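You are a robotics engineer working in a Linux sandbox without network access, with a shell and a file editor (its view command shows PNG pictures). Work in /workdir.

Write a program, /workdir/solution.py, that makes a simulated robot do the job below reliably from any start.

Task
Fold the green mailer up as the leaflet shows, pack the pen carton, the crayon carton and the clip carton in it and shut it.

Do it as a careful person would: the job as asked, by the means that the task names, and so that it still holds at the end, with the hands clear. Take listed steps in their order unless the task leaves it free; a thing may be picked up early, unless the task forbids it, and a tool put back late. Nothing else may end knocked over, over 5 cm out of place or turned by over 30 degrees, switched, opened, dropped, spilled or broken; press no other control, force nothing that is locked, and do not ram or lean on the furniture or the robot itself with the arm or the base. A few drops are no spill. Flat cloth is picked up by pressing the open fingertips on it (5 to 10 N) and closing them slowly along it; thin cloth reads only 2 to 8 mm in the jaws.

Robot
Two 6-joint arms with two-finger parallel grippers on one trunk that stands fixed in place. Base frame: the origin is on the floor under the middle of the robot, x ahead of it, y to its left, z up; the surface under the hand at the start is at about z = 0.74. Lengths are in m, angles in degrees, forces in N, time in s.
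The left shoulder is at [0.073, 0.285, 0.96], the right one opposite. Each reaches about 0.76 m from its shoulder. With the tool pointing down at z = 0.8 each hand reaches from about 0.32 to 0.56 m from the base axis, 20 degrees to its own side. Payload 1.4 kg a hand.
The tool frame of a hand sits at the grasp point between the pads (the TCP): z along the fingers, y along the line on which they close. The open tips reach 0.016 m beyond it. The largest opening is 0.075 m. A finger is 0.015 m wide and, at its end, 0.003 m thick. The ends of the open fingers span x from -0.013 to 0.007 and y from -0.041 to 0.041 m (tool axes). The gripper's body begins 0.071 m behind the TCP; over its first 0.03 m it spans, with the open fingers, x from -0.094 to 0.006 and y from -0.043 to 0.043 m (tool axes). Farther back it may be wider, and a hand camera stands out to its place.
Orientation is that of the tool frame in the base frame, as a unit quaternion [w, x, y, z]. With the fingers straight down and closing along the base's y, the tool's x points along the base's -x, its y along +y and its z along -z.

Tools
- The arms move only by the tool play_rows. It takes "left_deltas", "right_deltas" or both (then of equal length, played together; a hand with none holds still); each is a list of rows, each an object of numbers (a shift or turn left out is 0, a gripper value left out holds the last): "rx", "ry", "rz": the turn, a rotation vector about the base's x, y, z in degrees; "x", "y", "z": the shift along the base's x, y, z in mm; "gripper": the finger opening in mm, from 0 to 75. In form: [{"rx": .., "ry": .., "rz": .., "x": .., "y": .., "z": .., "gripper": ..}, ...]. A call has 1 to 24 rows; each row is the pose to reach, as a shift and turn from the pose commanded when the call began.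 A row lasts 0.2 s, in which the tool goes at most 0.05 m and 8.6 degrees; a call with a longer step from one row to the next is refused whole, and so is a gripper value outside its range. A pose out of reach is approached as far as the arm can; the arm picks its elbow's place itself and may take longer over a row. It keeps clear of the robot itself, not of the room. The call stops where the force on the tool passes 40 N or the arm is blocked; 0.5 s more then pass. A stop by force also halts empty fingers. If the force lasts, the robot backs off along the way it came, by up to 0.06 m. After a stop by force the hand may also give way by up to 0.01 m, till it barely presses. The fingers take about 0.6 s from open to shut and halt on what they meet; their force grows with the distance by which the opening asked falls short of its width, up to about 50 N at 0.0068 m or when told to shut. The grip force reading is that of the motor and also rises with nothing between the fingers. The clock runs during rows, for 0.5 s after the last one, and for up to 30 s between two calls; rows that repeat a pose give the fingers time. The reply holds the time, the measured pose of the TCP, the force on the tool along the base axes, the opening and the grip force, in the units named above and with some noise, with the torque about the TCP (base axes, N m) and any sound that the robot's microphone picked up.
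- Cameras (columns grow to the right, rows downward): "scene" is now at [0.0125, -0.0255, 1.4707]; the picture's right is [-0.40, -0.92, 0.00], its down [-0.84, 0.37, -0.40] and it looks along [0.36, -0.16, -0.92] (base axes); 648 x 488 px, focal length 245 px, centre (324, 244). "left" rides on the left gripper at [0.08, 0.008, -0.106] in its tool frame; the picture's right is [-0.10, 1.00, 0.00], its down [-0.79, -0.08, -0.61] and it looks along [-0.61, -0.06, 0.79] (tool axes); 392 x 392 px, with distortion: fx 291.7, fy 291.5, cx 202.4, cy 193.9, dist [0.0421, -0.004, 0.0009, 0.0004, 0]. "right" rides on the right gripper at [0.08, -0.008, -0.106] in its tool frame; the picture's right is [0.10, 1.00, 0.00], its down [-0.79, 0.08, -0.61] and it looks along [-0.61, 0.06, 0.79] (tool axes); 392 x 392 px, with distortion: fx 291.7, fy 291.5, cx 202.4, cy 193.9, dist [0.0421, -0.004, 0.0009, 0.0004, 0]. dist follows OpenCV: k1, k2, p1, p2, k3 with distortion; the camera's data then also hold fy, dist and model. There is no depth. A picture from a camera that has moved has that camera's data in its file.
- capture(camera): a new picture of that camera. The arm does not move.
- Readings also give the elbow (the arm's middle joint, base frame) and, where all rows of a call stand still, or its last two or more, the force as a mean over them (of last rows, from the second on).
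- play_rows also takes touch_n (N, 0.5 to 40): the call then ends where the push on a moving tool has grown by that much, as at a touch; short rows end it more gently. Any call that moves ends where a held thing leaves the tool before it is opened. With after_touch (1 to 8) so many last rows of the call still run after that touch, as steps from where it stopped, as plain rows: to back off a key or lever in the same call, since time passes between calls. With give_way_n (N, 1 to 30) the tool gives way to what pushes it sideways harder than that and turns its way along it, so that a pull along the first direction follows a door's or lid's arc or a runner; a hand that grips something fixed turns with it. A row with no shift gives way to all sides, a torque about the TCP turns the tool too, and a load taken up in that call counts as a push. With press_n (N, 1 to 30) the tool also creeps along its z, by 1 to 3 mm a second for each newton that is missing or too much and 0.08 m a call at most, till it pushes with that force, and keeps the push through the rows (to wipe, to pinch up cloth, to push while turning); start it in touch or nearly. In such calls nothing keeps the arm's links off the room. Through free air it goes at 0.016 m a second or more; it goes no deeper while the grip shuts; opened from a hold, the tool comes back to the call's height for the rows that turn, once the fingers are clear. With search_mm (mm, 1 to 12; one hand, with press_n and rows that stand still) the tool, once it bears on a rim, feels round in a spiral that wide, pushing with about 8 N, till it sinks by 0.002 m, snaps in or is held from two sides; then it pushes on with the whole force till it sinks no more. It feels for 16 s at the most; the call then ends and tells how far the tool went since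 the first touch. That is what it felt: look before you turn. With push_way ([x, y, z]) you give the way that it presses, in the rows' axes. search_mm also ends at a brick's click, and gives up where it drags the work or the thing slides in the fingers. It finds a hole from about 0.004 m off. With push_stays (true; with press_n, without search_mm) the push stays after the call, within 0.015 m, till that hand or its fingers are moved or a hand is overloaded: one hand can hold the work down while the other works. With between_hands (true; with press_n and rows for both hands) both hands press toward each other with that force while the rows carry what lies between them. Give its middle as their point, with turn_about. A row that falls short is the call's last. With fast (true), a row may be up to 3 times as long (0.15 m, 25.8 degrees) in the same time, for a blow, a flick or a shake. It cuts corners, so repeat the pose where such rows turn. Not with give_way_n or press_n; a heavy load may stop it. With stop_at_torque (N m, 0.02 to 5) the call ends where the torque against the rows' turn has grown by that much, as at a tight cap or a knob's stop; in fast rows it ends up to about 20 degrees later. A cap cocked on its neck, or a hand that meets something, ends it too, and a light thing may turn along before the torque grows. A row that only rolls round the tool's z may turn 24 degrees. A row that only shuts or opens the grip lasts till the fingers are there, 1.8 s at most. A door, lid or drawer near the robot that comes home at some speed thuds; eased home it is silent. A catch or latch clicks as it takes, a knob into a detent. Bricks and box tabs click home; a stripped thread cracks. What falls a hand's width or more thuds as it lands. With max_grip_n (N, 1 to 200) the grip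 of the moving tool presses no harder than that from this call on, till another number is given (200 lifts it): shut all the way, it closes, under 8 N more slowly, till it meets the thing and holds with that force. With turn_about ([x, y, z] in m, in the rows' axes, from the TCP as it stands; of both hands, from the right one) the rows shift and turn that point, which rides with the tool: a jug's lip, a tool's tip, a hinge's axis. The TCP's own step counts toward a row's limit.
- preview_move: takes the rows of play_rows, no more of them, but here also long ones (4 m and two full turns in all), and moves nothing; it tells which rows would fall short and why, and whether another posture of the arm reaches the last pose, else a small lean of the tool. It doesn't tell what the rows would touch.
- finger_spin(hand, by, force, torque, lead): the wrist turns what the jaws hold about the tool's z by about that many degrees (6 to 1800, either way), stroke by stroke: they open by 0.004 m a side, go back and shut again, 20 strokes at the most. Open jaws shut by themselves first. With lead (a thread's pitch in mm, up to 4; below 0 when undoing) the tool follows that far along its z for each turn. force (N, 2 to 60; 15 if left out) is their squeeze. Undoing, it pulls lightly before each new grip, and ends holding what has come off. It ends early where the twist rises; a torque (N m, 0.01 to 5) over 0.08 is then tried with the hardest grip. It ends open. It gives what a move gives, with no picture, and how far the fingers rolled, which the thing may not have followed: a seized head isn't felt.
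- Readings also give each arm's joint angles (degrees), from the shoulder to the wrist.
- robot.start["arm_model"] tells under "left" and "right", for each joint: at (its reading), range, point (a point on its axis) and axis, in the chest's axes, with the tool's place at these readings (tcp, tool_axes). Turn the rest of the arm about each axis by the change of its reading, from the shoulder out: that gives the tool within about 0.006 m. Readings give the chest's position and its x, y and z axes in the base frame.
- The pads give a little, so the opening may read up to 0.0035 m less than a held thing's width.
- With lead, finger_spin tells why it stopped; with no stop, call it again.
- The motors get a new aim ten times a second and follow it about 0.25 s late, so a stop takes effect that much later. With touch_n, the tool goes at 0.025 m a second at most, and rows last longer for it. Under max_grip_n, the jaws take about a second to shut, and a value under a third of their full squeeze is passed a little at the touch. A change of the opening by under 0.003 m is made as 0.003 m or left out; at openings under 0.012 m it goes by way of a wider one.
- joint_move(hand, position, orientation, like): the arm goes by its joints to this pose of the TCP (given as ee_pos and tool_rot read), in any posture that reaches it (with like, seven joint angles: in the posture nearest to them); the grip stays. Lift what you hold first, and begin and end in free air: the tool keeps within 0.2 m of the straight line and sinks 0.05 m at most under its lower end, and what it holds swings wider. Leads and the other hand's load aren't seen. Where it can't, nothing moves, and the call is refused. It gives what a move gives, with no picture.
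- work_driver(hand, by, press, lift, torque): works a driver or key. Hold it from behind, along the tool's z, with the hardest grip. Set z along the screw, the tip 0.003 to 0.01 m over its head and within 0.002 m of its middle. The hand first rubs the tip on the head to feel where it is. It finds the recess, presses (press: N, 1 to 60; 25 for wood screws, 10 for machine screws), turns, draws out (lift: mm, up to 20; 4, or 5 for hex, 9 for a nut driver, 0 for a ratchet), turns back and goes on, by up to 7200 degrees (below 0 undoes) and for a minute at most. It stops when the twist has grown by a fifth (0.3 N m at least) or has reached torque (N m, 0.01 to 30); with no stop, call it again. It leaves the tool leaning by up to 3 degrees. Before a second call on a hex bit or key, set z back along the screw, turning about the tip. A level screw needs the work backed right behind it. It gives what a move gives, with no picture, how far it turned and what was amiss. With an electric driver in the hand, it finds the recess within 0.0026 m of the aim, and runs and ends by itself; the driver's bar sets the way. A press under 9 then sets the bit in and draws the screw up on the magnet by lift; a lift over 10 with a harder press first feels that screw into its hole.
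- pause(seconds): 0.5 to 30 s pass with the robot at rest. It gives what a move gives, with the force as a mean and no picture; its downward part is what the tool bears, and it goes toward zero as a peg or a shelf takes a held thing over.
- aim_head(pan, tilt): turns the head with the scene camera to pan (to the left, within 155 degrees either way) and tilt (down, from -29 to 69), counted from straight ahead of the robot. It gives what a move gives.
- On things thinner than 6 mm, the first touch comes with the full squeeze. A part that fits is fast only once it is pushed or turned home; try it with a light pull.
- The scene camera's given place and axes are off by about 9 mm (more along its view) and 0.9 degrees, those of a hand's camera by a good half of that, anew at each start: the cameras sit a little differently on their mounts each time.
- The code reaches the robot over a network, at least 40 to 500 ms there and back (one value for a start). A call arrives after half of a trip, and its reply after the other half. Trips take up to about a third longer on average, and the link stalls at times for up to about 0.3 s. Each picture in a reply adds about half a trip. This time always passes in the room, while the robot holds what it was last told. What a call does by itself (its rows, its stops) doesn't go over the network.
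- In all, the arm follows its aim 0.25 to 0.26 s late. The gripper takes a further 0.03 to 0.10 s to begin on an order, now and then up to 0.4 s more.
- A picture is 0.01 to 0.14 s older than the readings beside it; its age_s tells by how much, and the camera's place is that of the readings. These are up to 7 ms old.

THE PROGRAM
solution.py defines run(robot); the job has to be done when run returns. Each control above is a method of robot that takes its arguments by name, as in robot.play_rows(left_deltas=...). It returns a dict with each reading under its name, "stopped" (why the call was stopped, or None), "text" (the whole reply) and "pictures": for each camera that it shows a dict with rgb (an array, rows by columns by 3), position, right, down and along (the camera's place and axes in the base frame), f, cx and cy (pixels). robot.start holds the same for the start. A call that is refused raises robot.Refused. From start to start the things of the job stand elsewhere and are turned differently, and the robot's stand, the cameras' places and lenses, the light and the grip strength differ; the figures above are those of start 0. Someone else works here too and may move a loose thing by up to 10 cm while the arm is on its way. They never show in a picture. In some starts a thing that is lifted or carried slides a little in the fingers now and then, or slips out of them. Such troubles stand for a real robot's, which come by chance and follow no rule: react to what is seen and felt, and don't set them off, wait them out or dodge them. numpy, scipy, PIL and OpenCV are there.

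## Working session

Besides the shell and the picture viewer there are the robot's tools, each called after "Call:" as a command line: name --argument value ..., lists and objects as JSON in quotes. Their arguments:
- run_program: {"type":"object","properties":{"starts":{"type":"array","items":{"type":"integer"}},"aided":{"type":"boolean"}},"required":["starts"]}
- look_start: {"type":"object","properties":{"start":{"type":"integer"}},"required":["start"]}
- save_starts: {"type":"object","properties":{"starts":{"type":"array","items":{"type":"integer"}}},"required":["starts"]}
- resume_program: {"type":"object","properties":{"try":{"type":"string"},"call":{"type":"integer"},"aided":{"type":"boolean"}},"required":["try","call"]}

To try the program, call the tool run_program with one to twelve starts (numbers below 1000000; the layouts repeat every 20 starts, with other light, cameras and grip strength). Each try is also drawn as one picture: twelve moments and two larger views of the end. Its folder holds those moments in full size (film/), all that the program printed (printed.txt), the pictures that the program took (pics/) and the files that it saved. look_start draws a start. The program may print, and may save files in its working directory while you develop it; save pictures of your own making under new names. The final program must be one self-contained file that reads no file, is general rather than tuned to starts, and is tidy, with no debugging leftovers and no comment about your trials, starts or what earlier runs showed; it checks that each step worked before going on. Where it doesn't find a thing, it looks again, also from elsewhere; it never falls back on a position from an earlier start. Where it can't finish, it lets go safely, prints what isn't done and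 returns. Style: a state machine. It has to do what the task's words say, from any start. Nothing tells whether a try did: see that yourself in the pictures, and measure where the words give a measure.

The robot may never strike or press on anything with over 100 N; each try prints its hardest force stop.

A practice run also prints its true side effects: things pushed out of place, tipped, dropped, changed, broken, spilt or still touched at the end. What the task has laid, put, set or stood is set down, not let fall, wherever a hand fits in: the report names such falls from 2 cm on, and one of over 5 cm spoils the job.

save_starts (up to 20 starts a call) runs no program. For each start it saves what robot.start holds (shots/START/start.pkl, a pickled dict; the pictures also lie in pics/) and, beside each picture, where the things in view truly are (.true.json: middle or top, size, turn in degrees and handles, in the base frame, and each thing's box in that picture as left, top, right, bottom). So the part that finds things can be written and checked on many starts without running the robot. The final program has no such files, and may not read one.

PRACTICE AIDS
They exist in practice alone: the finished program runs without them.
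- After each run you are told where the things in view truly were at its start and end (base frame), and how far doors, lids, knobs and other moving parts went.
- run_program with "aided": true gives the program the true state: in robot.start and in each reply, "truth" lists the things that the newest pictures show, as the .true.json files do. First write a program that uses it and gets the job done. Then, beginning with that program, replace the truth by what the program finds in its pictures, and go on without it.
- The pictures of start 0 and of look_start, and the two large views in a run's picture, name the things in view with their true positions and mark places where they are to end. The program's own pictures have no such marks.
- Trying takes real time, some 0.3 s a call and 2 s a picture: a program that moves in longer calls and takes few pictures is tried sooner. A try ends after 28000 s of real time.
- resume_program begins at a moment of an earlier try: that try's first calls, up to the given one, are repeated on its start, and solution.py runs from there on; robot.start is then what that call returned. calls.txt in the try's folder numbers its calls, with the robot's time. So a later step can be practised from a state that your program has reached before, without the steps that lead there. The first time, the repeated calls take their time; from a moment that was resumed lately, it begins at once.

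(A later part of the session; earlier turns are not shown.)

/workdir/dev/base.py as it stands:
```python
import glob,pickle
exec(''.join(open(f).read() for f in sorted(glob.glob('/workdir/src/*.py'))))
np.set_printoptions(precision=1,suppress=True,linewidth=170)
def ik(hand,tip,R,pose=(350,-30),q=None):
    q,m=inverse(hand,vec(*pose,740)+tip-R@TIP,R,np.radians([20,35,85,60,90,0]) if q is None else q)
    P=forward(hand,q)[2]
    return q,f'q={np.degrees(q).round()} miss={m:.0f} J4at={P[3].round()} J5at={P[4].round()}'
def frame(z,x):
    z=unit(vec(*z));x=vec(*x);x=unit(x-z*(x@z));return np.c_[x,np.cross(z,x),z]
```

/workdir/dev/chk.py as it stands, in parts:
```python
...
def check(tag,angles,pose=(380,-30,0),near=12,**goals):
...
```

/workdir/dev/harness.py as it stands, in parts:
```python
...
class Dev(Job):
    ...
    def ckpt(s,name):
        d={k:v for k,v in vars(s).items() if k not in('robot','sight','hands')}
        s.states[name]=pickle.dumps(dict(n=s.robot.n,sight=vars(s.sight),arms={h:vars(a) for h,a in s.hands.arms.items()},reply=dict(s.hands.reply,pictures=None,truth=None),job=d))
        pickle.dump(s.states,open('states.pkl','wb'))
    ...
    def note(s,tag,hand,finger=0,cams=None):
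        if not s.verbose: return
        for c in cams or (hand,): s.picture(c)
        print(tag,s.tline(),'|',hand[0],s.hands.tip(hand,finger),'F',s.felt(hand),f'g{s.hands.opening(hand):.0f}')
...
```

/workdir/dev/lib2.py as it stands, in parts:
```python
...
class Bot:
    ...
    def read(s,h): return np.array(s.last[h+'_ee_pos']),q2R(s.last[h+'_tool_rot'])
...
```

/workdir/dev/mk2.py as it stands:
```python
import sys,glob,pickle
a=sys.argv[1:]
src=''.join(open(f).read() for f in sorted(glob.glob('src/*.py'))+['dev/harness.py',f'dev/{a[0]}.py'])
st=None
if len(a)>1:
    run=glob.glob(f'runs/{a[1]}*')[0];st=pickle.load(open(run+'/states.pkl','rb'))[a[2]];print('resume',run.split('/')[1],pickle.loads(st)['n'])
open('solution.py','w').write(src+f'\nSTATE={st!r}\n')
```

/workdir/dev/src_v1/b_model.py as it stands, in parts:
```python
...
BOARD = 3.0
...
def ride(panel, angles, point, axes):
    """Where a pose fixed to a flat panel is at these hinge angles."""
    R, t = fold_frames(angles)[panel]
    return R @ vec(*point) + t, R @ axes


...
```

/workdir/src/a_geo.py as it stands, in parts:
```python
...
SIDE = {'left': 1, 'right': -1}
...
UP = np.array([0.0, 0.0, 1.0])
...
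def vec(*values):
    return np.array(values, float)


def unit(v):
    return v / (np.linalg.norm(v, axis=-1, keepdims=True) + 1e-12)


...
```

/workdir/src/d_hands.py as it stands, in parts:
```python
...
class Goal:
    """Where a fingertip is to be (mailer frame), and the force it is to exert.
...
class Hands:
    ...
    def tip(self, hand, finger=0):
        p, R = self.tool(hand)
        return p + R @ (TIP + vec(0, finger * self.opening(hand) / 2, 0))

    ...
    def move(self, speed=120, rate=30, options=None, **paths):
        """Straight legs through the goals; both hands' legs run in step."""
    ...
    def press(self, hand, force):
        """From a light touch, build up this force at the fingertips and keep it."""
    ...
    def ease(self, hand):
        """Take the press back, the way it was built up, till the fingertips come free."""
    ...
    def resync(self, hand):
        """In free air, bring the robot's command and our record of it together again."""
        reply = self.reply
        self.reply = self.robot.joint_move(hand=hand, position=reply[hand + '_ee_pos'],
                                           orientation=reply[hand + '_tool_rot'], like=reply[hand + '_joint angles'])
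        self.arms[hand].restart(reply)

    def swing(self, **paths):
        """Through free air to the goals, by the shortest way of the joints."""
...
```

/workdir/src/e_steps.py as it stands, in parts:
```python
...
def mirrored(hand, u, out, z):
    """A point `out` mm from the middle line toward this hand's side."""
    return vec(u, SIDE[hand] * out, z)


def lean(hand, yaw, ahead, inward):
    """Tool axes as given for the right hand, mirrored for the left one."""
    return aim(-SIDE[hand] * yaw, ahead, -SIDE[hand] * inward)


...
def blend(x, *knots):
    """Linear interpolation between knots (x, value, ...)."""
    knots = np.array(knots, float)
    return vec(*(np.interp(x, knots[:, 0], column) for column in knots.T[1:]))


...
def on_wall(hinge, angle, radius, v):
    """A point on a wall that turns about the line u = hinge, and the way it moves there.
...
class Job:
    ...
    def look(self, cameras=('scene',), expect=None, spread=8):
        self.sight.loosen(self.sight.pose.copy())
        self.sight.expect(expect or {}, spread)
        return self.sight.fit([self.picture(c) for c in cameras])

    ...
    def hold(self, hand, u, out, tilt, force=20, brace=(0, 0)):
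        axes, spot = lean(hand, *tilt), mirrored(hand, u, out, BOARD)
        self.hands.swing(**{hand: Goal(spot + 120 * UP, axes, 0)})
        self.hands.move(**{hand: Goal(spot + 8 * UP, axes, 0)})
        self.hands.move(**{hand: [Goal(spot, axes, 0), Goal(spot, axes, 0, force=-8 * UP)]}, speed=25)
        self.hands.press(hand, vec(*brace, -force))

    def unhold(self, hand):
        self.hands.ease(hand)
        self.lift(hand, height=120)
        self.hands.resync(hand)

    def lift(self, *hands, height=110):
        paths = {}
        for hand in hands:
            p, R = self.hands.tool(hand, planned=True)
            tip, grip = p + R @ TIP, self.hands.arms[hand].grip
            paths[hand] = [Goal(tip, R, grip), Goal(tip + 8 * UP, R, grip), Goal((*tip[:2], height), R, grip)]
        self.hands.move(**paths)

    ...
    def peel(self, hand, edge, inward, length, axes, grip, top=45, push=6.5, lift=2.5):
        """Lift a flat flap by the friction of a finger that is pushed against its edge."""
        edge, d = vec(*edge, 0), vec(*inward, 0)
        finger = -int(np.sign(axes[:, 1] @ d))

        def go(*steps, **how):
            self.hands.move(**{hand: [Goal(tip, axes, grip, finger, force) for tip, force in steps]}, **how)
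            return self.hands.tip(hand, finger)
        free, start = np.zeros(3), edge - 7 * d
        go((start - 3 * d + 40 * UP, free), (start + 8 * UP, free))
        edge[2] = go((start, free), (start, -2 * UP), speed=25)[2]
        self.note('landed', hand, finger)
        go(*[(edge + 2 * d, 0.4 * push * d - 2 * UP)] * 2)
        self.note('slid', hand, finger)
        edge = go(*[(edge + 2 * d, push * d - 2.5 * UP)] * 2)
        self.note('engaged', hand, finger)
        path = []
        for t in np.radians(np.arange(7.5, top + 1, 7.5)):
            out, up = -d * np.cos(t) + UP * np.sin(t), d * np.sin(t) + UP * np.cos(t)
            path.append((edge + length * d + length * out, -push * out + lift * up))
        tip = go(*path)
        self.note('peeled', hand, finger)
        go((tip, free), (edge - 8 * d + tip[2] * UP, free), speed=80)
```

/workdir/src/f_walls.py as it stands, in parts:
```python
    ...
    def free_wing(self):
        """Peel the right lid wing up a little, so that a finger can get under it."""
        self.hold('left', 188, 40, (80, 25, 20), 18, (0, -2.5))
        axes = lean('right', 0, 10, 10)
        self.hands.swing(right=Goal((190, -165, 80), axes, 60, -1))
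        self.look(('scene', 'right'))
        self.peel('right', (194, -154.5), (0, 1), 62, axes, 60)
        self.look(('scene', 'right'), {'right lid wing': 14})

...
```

Call:
resume_program --try "040_start8" --call 166 --aided true

```text
start 8: the program ran to its end; ended at 275 s after 30 calls; force stops 0; side effects: pen mailer is still touched; picture: runs/041_start8/film.png
truly, at the start (base frame, m): green mailer middle [0.373, -0.047, 0.741], turned -86.0 degrees; pen carton middle [0.566, 0.187, 0.748], turned -64.0 degrees; green mailer inside top [0.377, -0.047, 0.743], turned -86.0 degrees; crayon carton middle [0.404, 0.281, 0.748], turned -97.0 degrees; clip carton middle [0.422, -0.38, 0.749], turned -116.0 degrees; green mailer right front ear middle [0.291, -0.179, 0.741], turned to -0.0 degrees (shut 90.0, open 0.0); green mailer front wall middle [0.28, -0.054, 0.741], turned to 0.0 degrees (shut 90.0, open 0.0); green mailer right outer wall middle [0.383, -0.187, 0.741], turned to -0.0 degrees (shut 90.0, open 0.0); green mailer right wall top middle [0.386, -0.226, 0.741], turned to 0.0 degrees (shut 90.0, open 0.0); green mailer right inner wall middle [0.389, -0.265, 0.741], turned to 0.0 degrees (shut 90.0, open 0.0); green mailer right back ear middle [0.473, -0.165, 0.741], turned to 0.0 degrees (shut 90.0, open 0.0); green mailer back wall middle [0.466, -0.04, 0.741], turned to -0.0 degrees (shut 90.0, open 0.0); green mailer left front ear middle [0.272, 0.071, 0.741], turned to -0.0 degrees (shut 90.0, open 0.0); green mailer left outer wall middle [0.363, 0.093, 0.741], turned to -0.0 degrees (shut 90.0, open 0.0); green mailer right lid wing middle [0.565, -0.152, 0.741], turned to 0.0 degrees (shut 90.0,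 open 0.0); green mailer left back ear middle [0.455, 0.085, 0.741], turned to 0.0 degrees (shut 90.0, open 0.0)
truly, at the end (base frame, m): green mailer middle [0.391, -0.047, 0.741], turned -86.0 degrees; pen carton middle [0.566, 0.187, 0.748], turned -64.0 degrees; green mailer inside top [0.395, -0.047, 0.743], turned -86.0 degrees; crayon carton middle [0.404, 0.281, 0.748], turned -97.0 degrees; clip carton middle [0.422, -0.38, 0.749], turned -116.0 degrees; green mailer right back ear middle [0.451, -0.152, 0.784], turned to 69.7 degrees (shut 90.0, open 0.0); green mailer front wall middle [0.318, -0.052, 0.774], turned to 62.8 degrees (shut 90.0, open 0.0); green mailer back wall middle [0.465, -0.042, 0.774], turned to 60.8 degrees (shut 90.0, open 0.0); green mailer right wall top middle [0.403, -0.227, 0.742], turned to 0.0 degrees (shut 90.0, open 0.0); green mailer right outer wall middle [0.4, -0.187, 0.741], turned to 0.0 degrees (shut 90.0, open 0.0); green mailer right lid wing middle [0.514, -0.152, 0.857], turned to 38.4 degrees (shut 90.0, open 0.0); green mailer right inner wall middle [0.406, -0.266, 0.742], turned to -0.0 degrees (shut 90.0, open 0.0); green mailer left outer wall middle [0.381, 0.093, 0.742], turned to 0.0 degrees (shut 90.0, open 0.0); green mailer right front ear middle [0.347, -0.158, 0.784], turned to 71.8 degrees (shut 90.0, open 0.0); green mailer left front ear middle [0.31, 0.073, 0.773], turned to -0.6 degrees (shut 90.0, open 0.0); green mailer left back ear middle [0.456, 0.083, 0.772], turned to -1.0 degrees (shut 90.0, open 0.0)
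truly, parts that move: green mailer right front ear turns from 90 (shut) to 0 (open) degrees: -0 at the start, -7.2 to 138.7 on the way, 71.8 at the end; green mailer front wall turns from 90 (shut) to 0 (open) degrees: 0 at the start, 0 to 138.7 on the way, 62.8 at the end; green mailer right outer wall turns from 90 (shut) to 0 (open) degrees: -0 at the start, -0 to 0.6 on the way, 0 at the end; green mailer right wall top turns from 90 (shut) to 0 (open) degrees: 0 at the start, 0 to 0 on the way, 0 at the end; green mailer right inner wall turns from 90 (shut) to 0 (open) degrees: 0 at the start, 0 to 0 on the way, -0 at the end; green mailer right back ear turns from 90 (shut) to 0 (open) degrees: 0 at the start, -11.5 to 134.5 on the way, 69.7 at the end; green mailer back wall turns from 90 (shut) to 0 (open) degrees: -0 at the start, -0 to 140.7 on the way, 60.8 at the end; green mailer left front ear turns from 90 (shut) to 0 (open) degrees: -0 at the start, -7.2 to 0.1 on the way, -0.6 at the end
  look bw=70 fw=70 lid=-14 @391,-47,4 | est [383.6 -34.4   5.9] 0.84 tf~-2 rlw~21
behind bw=70 fw=70 lid=-14 @391,-47,4 | r [ -90.7 -136.4   22.4] F [ 1.4  2.7 -5. ] g0
in bw=70 fw=73 lid=-14 rfe=88 @391,-47,4 | r [ -36.3 -105.4   34.5] F [ 1.7  3.7 -2.9] g0
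  a127/114+0.0 bw=70 fw=63 lid=-14 rfe=122 rlw=20 @391,-47,4 | r [-42.4 -86.7  36.1] F [-0.3  1.4 -0.3] g0
  a146/140+-2.0 bw=70 fw=63 lid=-14 rfe=139 @391,-47,4 | r [-46.5 -77.2  33.3] F [ 0.3  1.7 -1.7] g0
  look bw=70 fw=63 lid=-14 rfe=72 rlw=20 @391,-47,4 | est [383.4 -34.7   6. ] 0.83 
behind bw=53 fw=63 rfe=72 rlw=47 @391,-47,4 | r [ 110.8 -143.8   36.8] F [-1.2  4.9 -9.4] g0
in bw=65 fw=63 lid=-13 rbe=100 rfe=72 rlw=38 @391,-47,4 | r [ 37.1 -97.3  49.4] F [-0.3  1.9 -2.1] g0
  a127/114+0.0 bw=64 fw=63 lid=-13 rbe=119 rfe=72 rlw=38 @391,-47,4 | r [ 36.8 -82.2  47.3] F [ 0.8  1.5 -1.3] g0
  a144/140+-2.0 bw=61 fw=63 lid=-13 rbe=134 rfe=72 rlw=38 @391,-47,4 | r [ 44.1 -75.5  36.7] F [ 0.9  1.7 -2.6] g0
  look bw=61 fw=63 rbe=70 rfe=72 rlw=38 @391,-47,4 | est [383.5 -34.4   6. ] 0.88 lid~-13
```

```bash
cd /workdir; python - <<'E'
s=open('src/e_steps.py').read()
s=s.replace('''        tip = go(*path)
        self.note('peeled', hand, finger)
        go((tip, free), (edge - 8 * d + tip[2] * UP, free), speed=80)''','''        tip = go(*path)
        self.note('peeled', hand, finger)
        return tip, finger
''')
open('src/e_steps.py','w').write(s)
s=open('src/f_walls.py').read()
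s=s.replace('''        self.peel('right', (194, -154.5), (0, 1), 62, axes, 60)
''','''        tip, finger = self.peel('right', (194, -154.5), (0, 1), 62, axes, 60)
        self.hands.move(right=[Goal(p, axes, 60, finger) for p in (tip, (194, -162, tip[2]))], speed=80)
''')
open('src/f_walls.py','w').write(s)
E
cat >> src/g_sides.py <<'E'

    @staticmethod
    def on_side(hand, outer, top, out):
        """A point on the outer face of a side flap, and the direction into that face."""
        panel = 'outer wall' if out < 180 else 'inner wall'
        angles = {f'{hand} outer wall': outer, f'{hand} wall top': top / 2, f'{hand} inner wall': top / 2}
        p, R = ride(f'{hand} {panel}', angles, mirrored(hand, 0, out, 0), np.eye(3))
        return p, R[:, 2]

    def raise_side(self, hand):
        inward, axes = mirrored(hand, 0, -1, 0), lean(hand, 0, 8, 10)
        self.hands.swing(**{hand: Goal(mirrored(hand, 0, 262, 80), axes, 60, SIDE[hand])})
        self.look(('scene', hand))
        _, finger = self.peel(hand, mirrored(hand, 0, 252, 0)[:2], inward[:2], 72, axes, 60, top=68, push=5.5)

        def push(outer, top, force, back=0):
            p, n = self.on_side(hand, outer, top, 231)
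            way = inward if outer + top < 140 else unit(n + inward * blend(outer + top, (140, 1), (200, 0)))
            tilt, grip = blend(outer + top, (70, 10, 60), (120, 22, 45))
            return Goal(p - back * inward, lean(hand, 0, 8, tilt), grip, finger, force * way)
        self.hands.move(**{hand: [push(0, 74, 0.7, 4)]}, speed=60)
        self.note('down', hand, finger, ('scene',))
        for step in ((25, 72, 1.5), (50, 72, 1.5), (72, 76, 2), (88, 85, 2.2), (92, 105, 2.5), (92, 130, 3)):
            self.hands.move(**{hand: push(*step)}, speed=80)
            self.note(str(step), hand, finger, ('scene',))
        self.hands.move(**{hand: [push(85, 90, 0), push(60, 65, 0), push(40, 50, 0, 15)]}, speed=100)
        self.lift(hand, height=190)
E
cat > dev/k8.py <<'E'
exec(open('dev/chk.py').read())
A={'back wall':61,'front wall':63,'lid':-14,'right lid wing':38,'right front ear':71,'right back ear':70};P=(385,-35,5)
def HG(h,u,o,t,f,b=(0,0)): return Goal(mirrored(h,u,o,3),lean(h,*t),0,force=(*b,-f))
L=HG('left',0,55,(80,5,25),20,(0,-2));h='right'
check('peel',A,P,right=Goal((0,-252,0),lean(h,0,8,10),60,-1,(0,5.5,-2.5)),left=L)
for a,b in ((0,74),(25,72),(50,72),(72,76),(88,85),(92,105),(92,130)):
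    p,n=Job.on_side(h,a,b,231);t,g=blend(a+b,(70,10,60),(120,22,45))
    check(f'{a} {b} {p.round()}',dict(A,**{'right outer wall':a,'right wall top':b/2,'right inner wall':b/2}),P,near=6,right=Goal(p,lean(h,0,8,t),g,-1,2.5*n),left=L)
E
python dev/k8.py; python -c "
exec(open('dev/base.py').read());print(lean('right',0,8,10)[:,1],lean('left',0,8,10)[:,1])"
```

```text
peel: [r] [l] gap 191/172 (corner-corner)
0 74 [   0. -196.   51.]: [r f-1>riw:0 tip-1>riw:0] [l] gap 143/135 (corner-tip)
25 72 [   0. -168.   86.]: [r tip-1>riw:0] [l] gap 113/102 (corner-tip)
50 72 [   0. -127.  106.]: [r tip-1>riw:0] [l] gap 77/68 (corner-tip)
72 76 [  0. -84. 104.]: [r tip-1>riw:0] [l] gap 45/41 (corner-tip)
88 85 [  0. -54.  87.]: [r tip-1>riw:0] [l] gap 32/32 (corner-tip)
92 105 [  0. -49.  66.]: [r tip-1>riw:0] [l] gap 42/35 (corner-tip)
92 130 [  0. -58.  46.]: [r f-1>riw:0 tip-1>riw:0] [l] gap 46/39 (corner-tip)
[-0.   1.   0.2] [ 0.   1.  -0.2]
```

```bash
cd /workdir; cat > dev/z4.py <<'E'
def job(j):
    j.unhold('left');j.hold('left',0,55,(80,5,25),20,(0,-2));j.ckpt('held')
    j.raise_side('right')
    j.look(('scene','right'),{'right outer wall':42,'right wall top':30,'right inner wall':30});j.ckpt('raised')
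E
python dev/mk2.py z4 041 ears
```

```text
resume 041_start8 196
```

Call:
resume_program --try "041_start8" --call 196 --aided true

```text
start 8: the program ran to its end; ended at 324 s after 42 calls; force stops 0; side effects: pen mailer is still touched; picture: runs/042_start8/film.png
truly, at the start (base frame, m): green mailer middle [0.373, -0.047, 0.741], turned -86.0 degrees; pen carton middle [0.566, 0.187, 0.748], turned -64.0 degrees; green mailer inside top [0.377, -0.047, 0.743], turned -86.0 degrees; crayon carton middle [0.404, 0.281, 0.748], turned -97.0 degrees; clip carton middle [0.422, -0.38, 0.749], turned -116.0 degrees; green mailer right front ear middle [0.291, -0.179, 0.741], turned to -0.0 degrees (shut 90.0, open 0.0); green mailer front wall middle [0.28, -0.054, 0.741], turned to 0.0 degrees (shut 90.0, open 0.0); green mailer right outer wall middle [0.383, -0.187, 0.741], turned to -0.0 degrees (shut 90.0, open 0.0); green mailer right wall top middle [0.386, -0.226, 0.741], turned to 0.0 degrees (shut 90.0, open 0.0); green mailer right inner wall middle [0.389, -0.265, 0.741], turned to 0.0 degrees (shut 90.0, open 0.0); green mailer right back ear middle [0.473, -0.165, 0.741], turned to 0.0 degrees (shut 90.0, open 0.0); green mailer back wall middle [0.466, -0.04, 0.741], turned to -0.0 degrees (shut 90.0, open 0.0); green mailer left front ear middle [0.272, 0.071, 0.741], turned to -0.0 degrees (shut 90.0, open 0.0); green mailer left outer wall middle [0.363, 0.093, 0.741], turned to -0.0 degrees (shut 90.0, open 0.0); green mailer right lid wing middle [0.565, -0.152, 0.741], turned to 0.0 degrees (shut 90.0, open 0.0); green mailer left back ear middle [0.455, 0.085, 0.741], turned to 0.0 degrees (shut 90.0,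 open 0.0)
truly, at the end (base frame, m): green mailer middle [0.39, -0.046, 0.741], turned -86.0 degrees; pen carton middle [0.566, 0.187, 0.748], turned -64.0 degrees; green mailer inside top [0.394, -0.045, 0.743], turned -86.0 degrees; crayon carton middle [0.404, 0.281, 0.748], turned -97.0 degrees; clip carton middle [0.422, -0.38, 0.749], turned -116.0 degrees; green mailer left outer wall middle [0.381, 0.094, 0.742], turned to 0.0 degrees (shut 90.0, open 0.0); green mailer left back ear middle [0.456, 0.084, 0.772], turned to -0.9 degrees (shut 90.0, open 0.0); green mailer back wall middle [0.464, -0.041, 0.774], turned to 60.9 degrees (shut 90.0, open 0.0); green mailer front wall middle [0.317, -0.051, 0.774], turned to 62.8 degrees (shut 90.0, open 0.0); green mailer left front ear middle [0.309, 0.074, 0.773], turned to -0.6 degrees (shut 90.0, open 0.0); green mailer left wall top middle [0.378, 0.134, 0.742], turned to -0.0 degrees (shut 90.0, open 0.0); green mailer right lid wing middle [0.514, -0.151, 0.857], turned to 38.3 degrees (shut 90.0, open 0.0); green mailer left inner wall middle [0.376, 0.173, 0.742], turned to -0.0 degrees (shut 90.0, open 0.0); green mailer left lid wing middle [0.51, 0.082, 0.846], turned to 0.2 degrees (shut 90.0, open 0.0); green mailer lid middle [0.519, -0.037, 0.846], turned to -13.0 degrees (shut 90.0, open 0.0); green mailer right front ear middle [0.346, -0.157, 0.784], turned to 71.8 degrees (shut 90.0, open 0.0)
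truly, parts that move: green mailer right front ear turns from 90 (shut) to 0 (open) degrees: -0 at the start, -0.6 to 138.7 on the way, 71.8 at the end; green mailer front wall turns from 90 (shut) to 0 (open) degrees: 0 at the start, 0 to 74.6 on the way, 62.8 at the end; green mailer right outer wall turns from 90 (shut) to 0 (open) degrees: -0 at the start, -0.1 to -0 on the way, 0 at the end; green mailer right wall top turns from 90 (shut) to 0 (open) degrees: 0 at the start, 0 to 17.2 on the way, 3.5 at the end; green mailer right inner wall turns from 90 (shut) to 0 (open) degrees: 0 at the start, 0 to 46.9 on the way, 27 at the end; green mailer right back ear turns from 90 (shut) to 0 (open) degrees: 0 at the start, -1 to 134.5 on the way, 69.6 at the end; green mailer back wall turns from 90 (shut) to 0 (open) degrees: -0 at the start, -0 to 70.1 on the way, 60.9 at the end; green mailer left front ear turns from 90 (shut) to 0 (open) degrees: -0 at the start, -0.6 to -0 on the way, -0.6 at the end
  look bw=61 fw=63 rbe=70 rfe=72 @390,-46,4 | est [382.8 -33.3   6. ] 0.8 lid~-13 rlw~38
landed bw=61 fw=63 rbe=70 rfe=72 @390,-46,4 | r [  -1.1 -260.1   -0.7] F [ 0.1  0.9 -5.2] g60
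slid bw=61 fw=63 rbe=70 rfe=72 @390,-46,4 | r [  -1.2 -256.3   -0.4] F [ 0.5  4.3 -7. ] g60
engaged bw=61 fw=63 rbe=70 rfe=72 @390,-46,4 | r [  -1.2 -255.3   -0.4] F [ 0.5  7.5 -6.9] g60
peeled bw=61 fw=63 rbe=70 rfe=72 riw=47 rlw=38 rwt=17 @390,-46,4 | r [  -1.1 -211.3   65.9] F [-0.1  4.7 -2. ] g60
down bw=61 fw=63 rbe=70 rfe=72 riw=45 rlw=38 rwt=10 @390,-46,4 | r [  -1.2 -220.2   58.9] F [ 1.1  5.9 -7.5] g60
(25, 72, 1.5) bw=61 fw=63 rbe=70 rfe=72 riw=27 rlw=38 rwt=4 @390,-46,4 | r [  -0.6 -161.8   85.5] F [-0.2 -0.1  2. ] g53
(50, 72, 1.5) bw=61 fw=63 rbe=70 rfe=72 riw=27 rlw=38 rwt=4 @390,-46,4 | r [  -0.2 -120.7  106.4] F [0.1 0.5 0.5] g46
(72, 76, 2) bw=61 fw=63 lid=-13 rbe=70 rfe=72 rlw=38 @390,-46,4 | r [ -2.6 -77.9 102.3] F [ 0.1  0.2 -0.4] g46
(88, 85, 2.2) bw=61 fw=63 lid=-13 rbe=70 rfe=72 rlw=38 @390,-46,4 | r [ -0.7 -52.5  83.7] F [ 0.2  1.1 -2.6] g46
(92, 105, 2.5) bw=61 fw=63 lid=-13 rbe=70 rfe=72 rlw=38 @390,-46,4 | r [ -4.  -55.7  58. ] F [ 0.3  0.9 -3.1] g46
(92, 130, 3) bw=61 fw=63 rbe=70 rfe=72 rlw=38 rwt=4 @390,-46,4 | r [ -5.6 -71.5  36.3] F [ 0.3 -0.  -0.8] g46
  look bw=61 fw=63 lid=-13 rfe=72 rlw=38 @390,-46,4 | est [382.4 -32.8   5.7] 0.52 rbe~70 row~39 rwt~30 riw~30
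```

```bash
cd /workdir; python - <<'E'
s=open('src/g_sides.py').read()
s=s[:s.index("    @staticmethod\n    def on_side")]+'''    @staticmethod
    def on_side(hand, outer, top, out):
        """A point on the outer face of an inner wall, and the direction into that face."""
        angles = {f'{hand} outer wall': outer, f'{hand} wall top': top * 0.4, f'{hand} inner wall': top * 0.6}
        p, R = ride(f'{hand} inner wall', angles, mirrored(hand, 0, out, 0), np.eye(3))
        return p, R[:, 2]

    def free_side(self, hand):
        inward, axes = mirrored(hand, 0, -1, 0), lean(hand, 0, 8, 10)
        self.hands.swing(**{hand: Goal(mirrored(hand, 0, 262, 80), axes, 60, SIDE[hand])})
        self.look(('scene', hand))
        tip, finger = self.peel(hand, mirrored(hand, 0, 252, 0)[:2], inward[:2], 72, axes, 60, top=60, push=5.5)
        self.hands.move(**{hand: [Goal(p, axes, 60, finger) for p in (tip, mirrored(hand, 0, 265, tip[2]))]}, speed=80)

    def roll_side(self, hand):
        finger, inward = -SIDE[hand], mirrored(hand, 0, -1, 0)

        def push(outer, top, tilt, grip, force, back=0):
            p, n = self.on_side(hand, outer, top, 229)
            return Goal(p - (3 + back) * n * (outer < 80) - back * inward, lean(hand, 0, 8, tilt), grip, finger, force * n)
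        self.hands.swing(**{hand: Goal(mirrored(hand, 0, 280, 60), lean(hand, 0, 8, 45), 0)})
        self.hands.move(**{hand: [Goal(mirrored(hand, 0, w, z), lean(hand, 0, 8, 45), 0) for w, z in ((262, 15), (232, 14))]})
        self.note('under', hand, finger, ('scene',))
        for step in ((3, 48, 45, 0, 1), (12, 66, 45, 25, 1.5), (32, 72, 45, 60, 1.5), (52, 74, 45, 75, 1.5), (72, 78, 42, 72, 2),
                     (90, 92, 30, 62, 2)):
            self.hands.move(**{hand: push(*step)}, speed=80)
            self.note(str(step), hand, finger, ('scene',))
        self.ckpt('over')
        for z, tilt, grip in ((45, 16, 54), (38, 7, 42), (32, 0, 26), (30, 0, 14), (30, 0, 0)):
            goal = Goal(mirrored(hand, 0, 105, z), lean(hand, 0, 8, tilt), grip, -finger, 1.5 * inward)
            self.hands.move(**{hand: goal}, speed=60)
            self.note(str((z, tilt, grip)), hand, -finger, ('scene', hand))
        self.ckpt('pinched')
'''
open('src/g_sides.py','w').write(s)
E
cat > dev/k8.py <<'E'
exec(open('dev/chk.py').read())
A={'back wall':61,'front wall':63,'lid':-14,'right lid wing':38,'right front ear':85,'right back ear':85};P=(385,-35,5)
def HG(h,u,o,t,f,b=(0,0)): return Goal(mirrored(h,u,o,3),lean(h,*t),0,force=(*b,-f))
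L=HG('left',0,55,(80,5,25),20,(0,-2));h='right'
def AA(a,b): return dict(A,**{'right outer wall':a,'right wall top':b*.4,'right inner wall':b*.6})
check('under',AA(0,30),P,right=Goal((0,-232,14),lean(h,0,8,45),0),left=L)
for a,b,t,g,f in ((3, 48, 45, 0, 1), (12, 66, 45, 25, 1.5), (32, 72, 45, 60, 1.5), (52, 74, 45, 75, 1.5), (72, 78, 42, 72, 2),(90, 92, 30, 62, 2)):
    p,n=Job.on_side(h,a,b,229)
    check(f'{a} {b} {p.round()}',AA(a,b),P,near=6,right=Goal(p,lean(h,0,8,t),g,1,f*n),left=L)
for b,z,t,g in ((110,45, 16, 54), (135,38, 7, 42), (160,32, 0, 26), (176,30, 0, 14)):
    check(f'{b}',AA(90,b),P,near=6,right=Goal((0,-105,z),lean(h,0,8,t),g,-1),left=L)
E
python dev/k8.py
cat > dev/z5.py <<'E'
def job(j):
    H=j.hands
    j.look(('scene','right'),{'right outer wall':0,'right wall top':4,'right inner wall':27})
    j.roll_side('right')
    H.move(right=Goal((0,-100,30),lean('right',0,8,0),40));j.note('open','right',0,('scene','right'))
    j.lift('right',height=140);j.hands.swing(right=Goal((-20,-230,120),lean('right',70,0,40),75))
    j.look(('scene','right'),{'right outer wall':90,'right wall top':90,'right inner wall':90})
E
python dev/mk2.py z5 042 raised
```

```text
under: [r f+1>riw:0 f-1>riw:7 tip+1>riw:4 tip-1>riw:9] [l] gap 214/214 (corner-tip)
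3 48 [   0. -213.   43.]: [r f+1>riw:1 f-1>riw:1 tip+1>riw:0 tip-1>riw:0] [l] gap 186/182 (corner-tip)
12 66 [   0. -191.   65.]: [r f+1>riw:2 tip+1>riw:0] [l] gap 171/164 (corner-tip)
32 72 [   0. -159.   91.]: [r tip+1>riw:0] [l] gap 149/145 (corner-tip)
52 74 [   0. -124.  104.]: [r tip+1>riw:0] [l] gap 121/119 (corner-tip)
72 78 [  0. -85. 102.]: [r tip+1>riw:0] [l] gap 88/88 (corner-tip)
90 92 [  0. -53.  80.]: [r tip+1>riw:0 tip-1>row:2] [l] gap 72/72 (corner-tip)
110: [r f-1>row:4 tip+1>riw:0 tip-1>row:0] [l] gap 69/69 (corner-corner)
135: [r f-1>row:2 f-1>rwt:5 tip+1>riw:0 tip-1>row:0] [l] gap 55/55 (corner-corner)
160: [r f+1>riw:5 f-1>row:0 f-1>rwt:1 tip+1>riw:0 tip-1>row:0] [l] gap 49/49 (corner-corner)
176: [r f+1>riw:2 f+1>rwt:6 f-1>rbe:6 f-1>row:0 f-1>rwt:1 tip+1>riw:1 tip-1>row:0] [l] gap 54/54 (corner-corner)
resume 042_start8 238
```

Call:
resume_program --try "042_start8" --call 238 --aided true

```text
start 8: the program ran to its end; ended at 359 s after 39 calls; force stops 0; side effects: pen mailer is still touched; picture: runs/043_start8/film.png
truly, at the start (base frame, m): green mailer middle [0.373, -0.047, 0.741], turned -86.0 degrees; pen carton middle [0.566, 0.187, 0.748], turned -64.0 degrees; green mailer inside top [0.377, -0.047, 0.743], turned -86.0 degrees; crayon carton middle [0.404, 0.281, 0.748], turned -97.0 degrees; clip carton middle [0.422, -0.38, 0.749], turned -116.0 degrees; green mailer right front ear middle [0.291, -0.179, 0.741], turned to -0.0 degrees (shut 90.0, open 0.0); green mailer front wall middle [0.28, -0.054, 0.741], turned to 0.0 degrees (shut 90.0, open 0.0); green mailer right outer wall middle [0.383, -0.187, 0.741], turned to -0.0 degrees (shut 90.0, open 0.0); green mailer right wall top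 middle [0.386, -0.226, 0.741], turned to 0.0 degrees (shut 90.0, open 0.0); green mailer right inner wall middle [0.389, -0.265, 0.741], turned to 0.0 degrees (shut 90.0, open 0.0); green mailer right back ear middle [0.473, -0.165, 0.741], turned to 0.0 degrees (shut 90.0, open 0.0); green mailer back wall middle [0.466, -0.04, 0.741], turned to -0.0 degrees (shut 90.0, open 0.0); green mailer left front ear middle [0.272, 0.071, 0.741], turned to -0.0 degrees (shut 90.0, open 0.0); green mailer left outer wall middle [0.363, 0.093, 0.741], turned to -0.0 degrees (shut 90.0, open 0.0); green mailer right lid wing middle [0.565, -0.152, 0.741], turned to 0.0 degrees (shut 90.0, open 0.0); green mailer left back ear middle [0.455, 0.085, 0.741], turned to 0.0 degrees (shut 90.0, open 0.0)
truly, at the end (base frame, m): green mailer middle [0.39, -0.046, 0.741], turned -86.0 degrees; pen carton middle [0.566, 0.187, 0.748], turned -64.0 degrees; green mailer inside top [0.394, -0.046, 0.743], turned -86.0 degrees; crayon carton middle [0.404, 0.281, 0.748], turned -97.0 degrees; clip carton middle [0.422, -0.38, 0.749], turned -116.0 degrees; green mailer left outer wall middle [0.381, 0.094, 0.742], turned to 0.1 degrees (shut 90.0, open 0.0); green mailer back wall middle [0.464, -0.041, 0.774], turned to 61.4 degrees (shut 90.0, open 0.0); green mailer front wall middle [0.318, -0.051, 0.774], turned to 63.0 degrees (shut 90.0, open 0.0); green mailer left front ear middle [0.31, 0.074, 0.773], turned to -0.5 degrees (shut 90.0, open 0.0); green mailer right wall top middle [0.401, -0.197, 0.801], turned to 14.3 degrees (shut 90.0, open 0.0); green mailer left wall top middle [0.378, 0.134, 0.742], turned to -0.0 degrees (shut 90.0, open 0.0); green mailer right inner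 wall middle [0.399, -0.173, 0.829], turned to 70.7 degrees (shut 90.0, open 0.0); green mailer right outer wall middle [0.399, -0.172, 0.77], turned to 50.0 degrees (shut 90.0, open 0.0); green mailer left inner wall middle [0.376, 0.173, 0.742], turned to -0.0 degrees (shut 90.0, open 0.0); green mailer right front ear middle [0.347, -0.157, 0.784], turned to 71.9 degrees (shut 90.0, open 0.0); green mailer left lid wing middle [0.51, 0.082, 0.846], turned to 0.2 degrees (shut 90.0, open 0.0)
truly, parts that move: green mailer right front ear turns from 90 (shut) to 0 (open) degrees: -0 at the start, -0 to 96 on the way, 71.9 at the end; green mailer front wall turns from 90 (shut) to 0 (open) degrees: 0 at the start, 0 to 63 on the way, 63 at the end; green mailer right outer wall turns from 90 (shut) to 0 (open) degrees: -0 at the start, -0.1 to 92.9 on the way, 50 at the end; green mailer right wall top turns from 90 (shut) to 0 (open) degrees: 0 at the start, 0 to 33.6 on the way, 14.3 at the end; green mailer right inner wall turns from 90 (shut) to 0 (open) degrees: 0 at the start, 0 to 125 on the way, 70.7 at the end; green mailer right back ear turns from 90 (shut) to 0 (open) degrees: 0 at the start, 0 to 95.6 on the way, 69.7 at the end; green mailer back wall turns from 90 (shut) to 0 (open) degrees: -0 at the start, -0 to 61.4 on the way, 61.4 at the end; green mailer left front ear turns from 90 (shut) to 0 (open) degrees: -0 at the start, -0.6 to -0 on the way, -0.5 at the end
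  look bw=61 fw=63 lid=-13 rfe=72 rlw=38 @390,-46,4 | est [382.5 -32.7   5.7] 0.77 rbe~70 row~3 riw~26
under bw=61 fw=63 rbe=70 rfe=72 riw=27 rwt=4 @390,-46,4 | r [  -1.8 -232.6   12.5] F [ 0.4  1.  -0.3] g0
(3, 48, 45, 0, 1) bw=61 fw=63 rbe=70 rfe=72 riw=39 row=4 rwt=9 @390,-46,4 | r [  -2.5 -213.5   41.5] F [0.2 1.5 0. ] g0
(12, 66, 45, 25, 1.5) bw=61 fw=63 rbe=70 rfe=72 riw=50 row=14 rwt=13 @390,-46,4 | r [  -2.9 -193.4   63.1] F [0.2 2.  0.1] g23
(32, 72, 45, 60, 1.5) bw=61 fw=63 rbe=70 rfe=72 riw=56 row=33 rwt=15 @390,-46,4 | r [  -0.1 -161.6   90.1] F [ 0.3  1.9 -0.7] g59
(52, 74, 45, 75, 1.5) bw=61 fw=63 rbe=70 rfe=72 riw=57 row=51 rwt=16 @390,-46,4 | r [   0.5 -128.   103.1] F [ 0.5  2.8 -2.4] g72
(72, 78, 42, 72, 2) bw=61 fw=63 rbe=79 rfe=80 riw=61 row=72 rwt=17 @390,-46,4 | r [  0.1 -87.9 101.9] F [ 0.2  1.9 -3. ] g72
(90, 92, 30, 62, 2) bw=61 fw=63 rbe=90 rfe=90 riw=79 row=90 rwt=18 @390,-46,4 | r [ -0.2 -55.5  77.9] F [-0.   0.3 -2.3] g62
(45, 16, 54) bw=61 fw=63 rbe=95 rfe=96 riw=93 row=93 rwt=16 @390,-46,4 | r [   1.4 -100.    49.3] F [ 0.1  1.6 -3.5] g52
(38, 7, 42) bw=61 fw=63 rbe=91 rfe=91 riw=116 rlw=38 row=91 rwt=15 @390,-46,4 | r [  1.7 -99.9  44.7] F [ 0.2  1.4 -4.3] g40
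(32, 0, 26) bw=61 fw=63 rbe=90 rfe=90 riw=125 rlw=38 row=90 rwt=25 @390,-46,4 | r [   1.5 -102.1   42. ] F [ 0.6  1.2 -6.7] g27
(30, 0, 14) bw=61 fw=63 rbe=90 rfe=90 riw=124 rlw=38 row=90 rwt=31 @390,-46,4 | r [   1.9 -103.2   41.9] F [ 1.   0.7 -7.8] g23
(30, 0, 0) bw=61 fw=63 rbe=90 rfe=89 riw=122 rlw=38 row=90 rwt=34 @390,-46,4 | r [   2.6 -104.4   42.5] F [ 1.2  0.  -5.7] g22
open bw=61 fw=63 rbe=90 rfe=90 riw=122 rlw=38 row=90 rwt=25 @390,-46,4 | r [  3.8 -91.8  38.8] F [ 0.6 -0.9 -4.7] g40
  look bw=61 fw=63 rfe=72 riw=71 row=50 rwt=14 @390,-46,4 | est [383.  -32.7   5.8] 0.7 lid~-13 rbe~71 rlw~37
```

```bash
cd /workdir
cat > dev/z6.py <<'E'
def front_push(angle, extra=None, back=0, up=0,v=-68):
    p, n = on_wall(-56.5, 180 - angle, 60, v)
    n, out = -n, unit(p - vec(-56.5, v, BOARD / 2))
    axes = lean('right', 90, *blend(angle, (90, 28, 25),(140,15,20)))
    normal, inward = blend(angle, (70, 1, 0),(100, 3.5, -0.5), (135, 7, -1.2), (150, 9, -1.5))
    force = 0 * n if extra is None else (normal + extra) * n - inward * out
    return Goal(p - 3 * n - vec(back, 0, -up), axes, blend(angle, (90, 34),(135,0))[0], 1, force)
def job(j):
    H=j.hands;push=front_push
    j.hold('left', 36, 20, (72, 5, 25), 22, (-2, 0));j.look()
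    H.swing(right=push(70,back=20,up=50));H.move(right=[push(70,back=15),push(70)],speed=60)
    H.move(right=[push(a,0) for a in (85,100,115,130,140)],speed=80);j.note('140','right',1,('scene',));j.ckpt('140')
    for f in (14,20,28):
        H.press('right',vec(f*.25,0,-f));j.note(f'press{f}','right',1,('scene',))
    H.ease('right');j.note('eased','right',1,('scene',))
    H.move(right=[push(a) for a in (135,110,85,60)]+[push(60,back=30),push(60,back=30,up=70)],speed=80);H.resync('right')
    j.look(('scene','right'),{'front wall':88,'right front ear':-15,'left front ear':-15});j.ckpt('over')
E
cat > dev/k9.py <<'E'
exec(open('dev/chk.py').read());exec(open('dev/z6.py').read())
A={'back wall':70,'lid':-14,'right lid wing':20};P=(385,-35,5)
def HG(h,u,o,t,f,b=(0,0)): return Goal(mirrored(h,u,o,3),lean(h,*t),0,force=(*b,-f))
L=HG('left',36,20,(72,5,25),22,(-2,0))
check('in',dict(A,**{'front wall':70}),P,right=front_push(70,back=20),left=L);check('out',dict(A,**{'front wall':88}),P,right=front_push(60,back=30),left=L)
for a in (70,100,140): check(a,dict(A,**{'front wall':a}),P,near=6,right=front_push(a,0),left=L)
g=front_push(168,0);g.force=vec(7,0,-28);check(168,dict(A,**{'front wall':168}),P,near=6,right=g,left=L)
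E
python dev/k9.py; python dev/mk2.py z6 040 front
```

```text
in: [r tip-1>fw:9] [l] gap 96/62 (corner-tip)
out: [r robot28] [l] gap 109/76 (corner-tip)
70: [r f+1>fw:4 tip+1>fw:1] [l] gap 78/46 (corner-tip)
100: [r tip+1>fw:0] [l] gap 51/35 (corner-f1)
140: [r tip+1>fw:0 tip-1>fw:0] [l] gap 18/9 (corner-f2)
168: [r tip+1>fw:0 tip-1>fw:0] [l] gap 10/9 (J5m-corner)
resume 040_start8 166
```

```bash
cd /workdir; sed -i 's/(140,15,20)/(140,18,32)/;s/36, 20, (72, 5, 25)/36, 30, (72, 5, 28)/' dev/z6.py; sed -i "s/36,20,(72,5,25)/36,30,(72,5,28)/" dev/k9.py; python dev/k9.py | tail -2; python dev/mk2.py z6 040 front
```

```text
140: [r tip+1>fw:0 tip-1>fw:0] [l] gap 29/29 (corner-corner)
168: [r tip+1>fw:0 tip-1>fw:0] [l] gap 5/5 (corner-corner)
resume 040_start8 166
```

```bash
cd /workdir; sed -i 's/v=-68/v=-82/' dev/z6.py; python dev/k9.py | tail -2; python dev/mk2.py z6 040 front
```

```text
140: [r tip+1>fw:0 tip-1>fw:0] [l] gap 35/35 (corner-corner)
168: [r tip+1>fw:0 tip-1>fw:0] [l] gap 15/15 (corner-corner)
resume 040_start8 166
```

Call:
resume_program --try "040_start8" --call 166 --aided true

```text
start 8: the program ran to its end; ended at 281 s after 27 calls; force stops 0; side effects: pen mailer is still touched; picture: runs/044_start8/film.png
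truly, at the start (base frame, m): green mailer middle [0.373, -0.047, 0.741], turned -86.0 degrees; pen carton middle [0.566, 0.187, 0.748], turned -64.0 degrees; green mailer inside top [0.377, -0.047, 0.743], turned -86.0 degrees; crayon carton middle [0.404, 0.281, 0.748], turned -97.0 degrees; clip carton middle [0.422, -0.38, 0.749], turned -116.0 degrees; green mailer right front ear middle [0.291, -0.179, 0.741], turned to -0.0 degrees (shut 90.0, open 0.0); green mailer front wall middle [0.28, -0.054, 0.741], turned to 0.0 degrees (shut 90.0, open 0.0); green mailer right outer wall middle [0.383, -0.187, 0.741], turned to -0.0 degrees (shut 90.0, open 0.0); green mailer right wall top middle [0.386, -0.226, 0.741], turned to 0.0 degrees (shut 90.0, open 0.0); green mailer right inner wall middle [0.389, -0.265, 0.741], turned to 0.0 degrees (shut 90.0, open 0.0); green mailer right back ear middle [0.473, -0.165, 0.741], turned to 0.0 degrees (shut 90.0, open 0.0); green mailer back wall middle [0.466, -0.04, 0.741], turned to -0.0 degrees (shut 90.0, open 0.0); green mailer left front ear middle [0.272, 0.071, 0.741], turned to -0.0 degrees (shut 90.0, open 0.0); green mailer left outer wall middle [0.363, 0.093, 0.741], turned to -0.0 degrees (shut 90.0, open 0.0); green mailer right lid wing middle [0.565, -0.152, 0.741], turned to 0.0 degrees (shut 90.0, open 0.0); green mailer left back ear middle [0.455, 0.085, 0.741], turned to 0.0 degrees (shut 90.0, open 0.0)
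truly, at the end (base frame, m): green mailer middle [0.394, -0.049, 0.741], turned -85.0 degrees; green mailer inside top [0.398, -0.049, 0.743], turned -85.0 degrees; crayon carton middle [0.404, 0.281, 0.748], turned -97.0 degrees; clip carton middle [0.422, -0.38, 0.749], turned -116.0 degrees; green mailer back wall middle [0.463, -0.043, 0.776], turned to 69.6 degrees (shut 90.0, open 0.0); green mailer left back ear middle [0.451, 0.082, 0.774], turned to -0.9 degrees (shut 90.0, open 0.0); green mailer left outer wall middle [0.381, 0.09, 0.742], turned to 0.0 degrees (shut 90.0, open 0.0); green mailer front wall middle [0.317, -0.056, 0.771], turned to 54.9 degrees (shut 90.0, open 0.0); green mailer right front ear middle [0.329, -0.181, 0.77], turned to -1.1 degrees (shut 90.0, open 0.0); green mailer lid middle [0.506, -0.039, 0.856], turned to -13.5 degrees (shut 90.0, open 0.0); green mailer left front ear middle [0.306, 0.068, 0.77], turned to -0.6 degrees (shut 90.0, open 0.0); green mailer left wall top middle [0.377, 0.13, 0.742], turned to -0.0 degrees (shut 90.0, open 0.0); green mailer left lid wing middle [0.495, 0.08, 0.855], turned to 0.2 degrees (shut 90.0, open 0.0); green mailer right back ear middle [0.475, -0.167, 0.774], turned to -0.9 degrees (shut 90.0, open 0.0); green mailer left inner wall middle [0.374, 0.169, 0.742], turned to -0.0 degrees (shut 90.0, open 0.0); green mailer right outer wall middle [0.407, -0.188, 0.742], turned to 0.0 degrees (shut 90.0, open 0.0)
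truly, parts that move: green mailer right front ear turns from 90 (shut) to 0 (open) degrees: -0 at the start, -2 to -0 on the way, -1.1 at the end; green mailer front wall turns from 90 (shut) to 0 (open) degrees: 0 at the start, 0 to 71.7 on the way, 54.9 at the end; green mailer right outer wall turns from 90 (shut) to 0 (open) degrees: -0 at the start, -0 to 0.1 on the way, 0 at the end; green mailer right wall top turns from 90 (shut) to 0 (open) degrees: 0 at the start, 0 to 0.1 on the way, 0.1 at the end; green mailer right inner wall turns from 90 (shut) to 0 (open) degrees: 0 at the start, 0 to 0 on the way, -0 at the end; green mailer right back ear turns from 90 (shut) to 0 (open) degrees: 0 at the start, -1 to 0 on the way, -0.9 at the end; green mailer back wall turns from 90 (shut) to 0 (open) degrees: -0 at the start, -0 to 70.1 on the way, 69.6 at the end; green mailer left front ear turns from 90 (shut) to 0 (open) degrees: -0 at the start, -0.6 to -0 on the way, -0.6 at the end
  look bw=70 fw=70 lid=-14 @391,-47,4 | est [383.5 -34.3   5.9] 0.73 tf~-2 rlw~21
140 bw=70 fw=71 lid=-14 rlw=20 @394,-49,5 | r [ 14.1 -88.8  48.4] F [-1.5 -0.7  2.5] g0
press14 bw=70 fw=71 lid=-14 @394,-49,5 | r [  -9.9 -114.2   15.5] F [ -1.9   2.2 -11.1] g0
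press20 bw=70 fw=64 lid=-14 rfe=-2 @394,-49,5 | r [ -18.6 -124.5    4.6] F [  48.5   37.3 -113.6] g0
press28 bw=70 fw=60 lid=-14 @394,-49,5 | r [ -10.1 -129.1    2.2] F [  97.5   72.7 -165.8] g0
eased bw=70 fw=59 lid=-14 @394,-49,5 | r [ -14.7 -113.6    9.2] F [0. 0. 0.] g0
  look bw=70 fw=55 lid=-14 @394,-49,5 | est [385.9 -36.3   7.3] 0.62 tf~-2 rlw~21
```

```bash
cd /workdir; cat > dev/z6.py <<'E'
def front_push(angle, extra=None, back=0, up=0,v=-60,tilt=(30,25),force=None):
    p, n = on_wall(-56.5, 180 - angle, 55, v)
    n, out = -n, unit(p - vec(-56.5, v, BOARD / 2))
    axes = lean('right', 90, *tilt)
    normal, inward = blend(angle, (70, 1, 0),(100, 3.5, -0.5), (135, 7, -1.2), (150, 9, -1.5))
    if force is None: force = 0 * n if extra is None else (normal + extra) * n - inward * out
    return Goal(p - 2 * n - vec(back, 0, -up), axes, 38, 1, force)
def job(j):
    H=j.hands;push=front_push
    j.hold('left', 18, 25, (72, 0, 25), 22, (-2, 0));j.look()
    H.swing(right=push(70,back=20,up=50));H.move(right=[push(70,back=15),push(70)],speed=60)
    H.move(right=[push(a,0) for a in (85,100)],speed=80);j.note('100','right',1,('scene',))
    H.move(right=[push(a,0) for a in (115,130)]+[push(140,force=(3,0,-10))],speed=80);j.note('140','right',1,('scene',));j.ckpt('140')
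    j.unhold('left');H.swing(left=Goal(mirrored('left', -40, 260, 170), lean('left', 70, 0, 30), 75))
    H.move(right=[push(142,force=(2,0,-11),tilt=(8,8))]);j.note('vert','right',1,('scene',));j.ckpt('vert')
    for a,f in ((150,14),(158,17),(165,20),(170,23)):
        H.move(right=[push(a,force=(1.5,0,-f),tilt=(8,8))]*2,speed=40);j.note(f'press{f}','right',1,('scene',));print(H.reply['right_ft_force'])
    H.move(right=[push(140,force=(0,0,-5),tilt=(8,8)),push(115,tilt=(15,8)),push(85,tilt=(25,8),back=10),push(70,back=30),push(70,back=30,up=70)],speed=80)
    j.look(('scene','right'),{'front wall':88,'right front ear':-15,'left front ear':-15});j.ckpt('over')
E
python dev/mk2.py z6 040 front
```

```text
resume 040_start8 166
```

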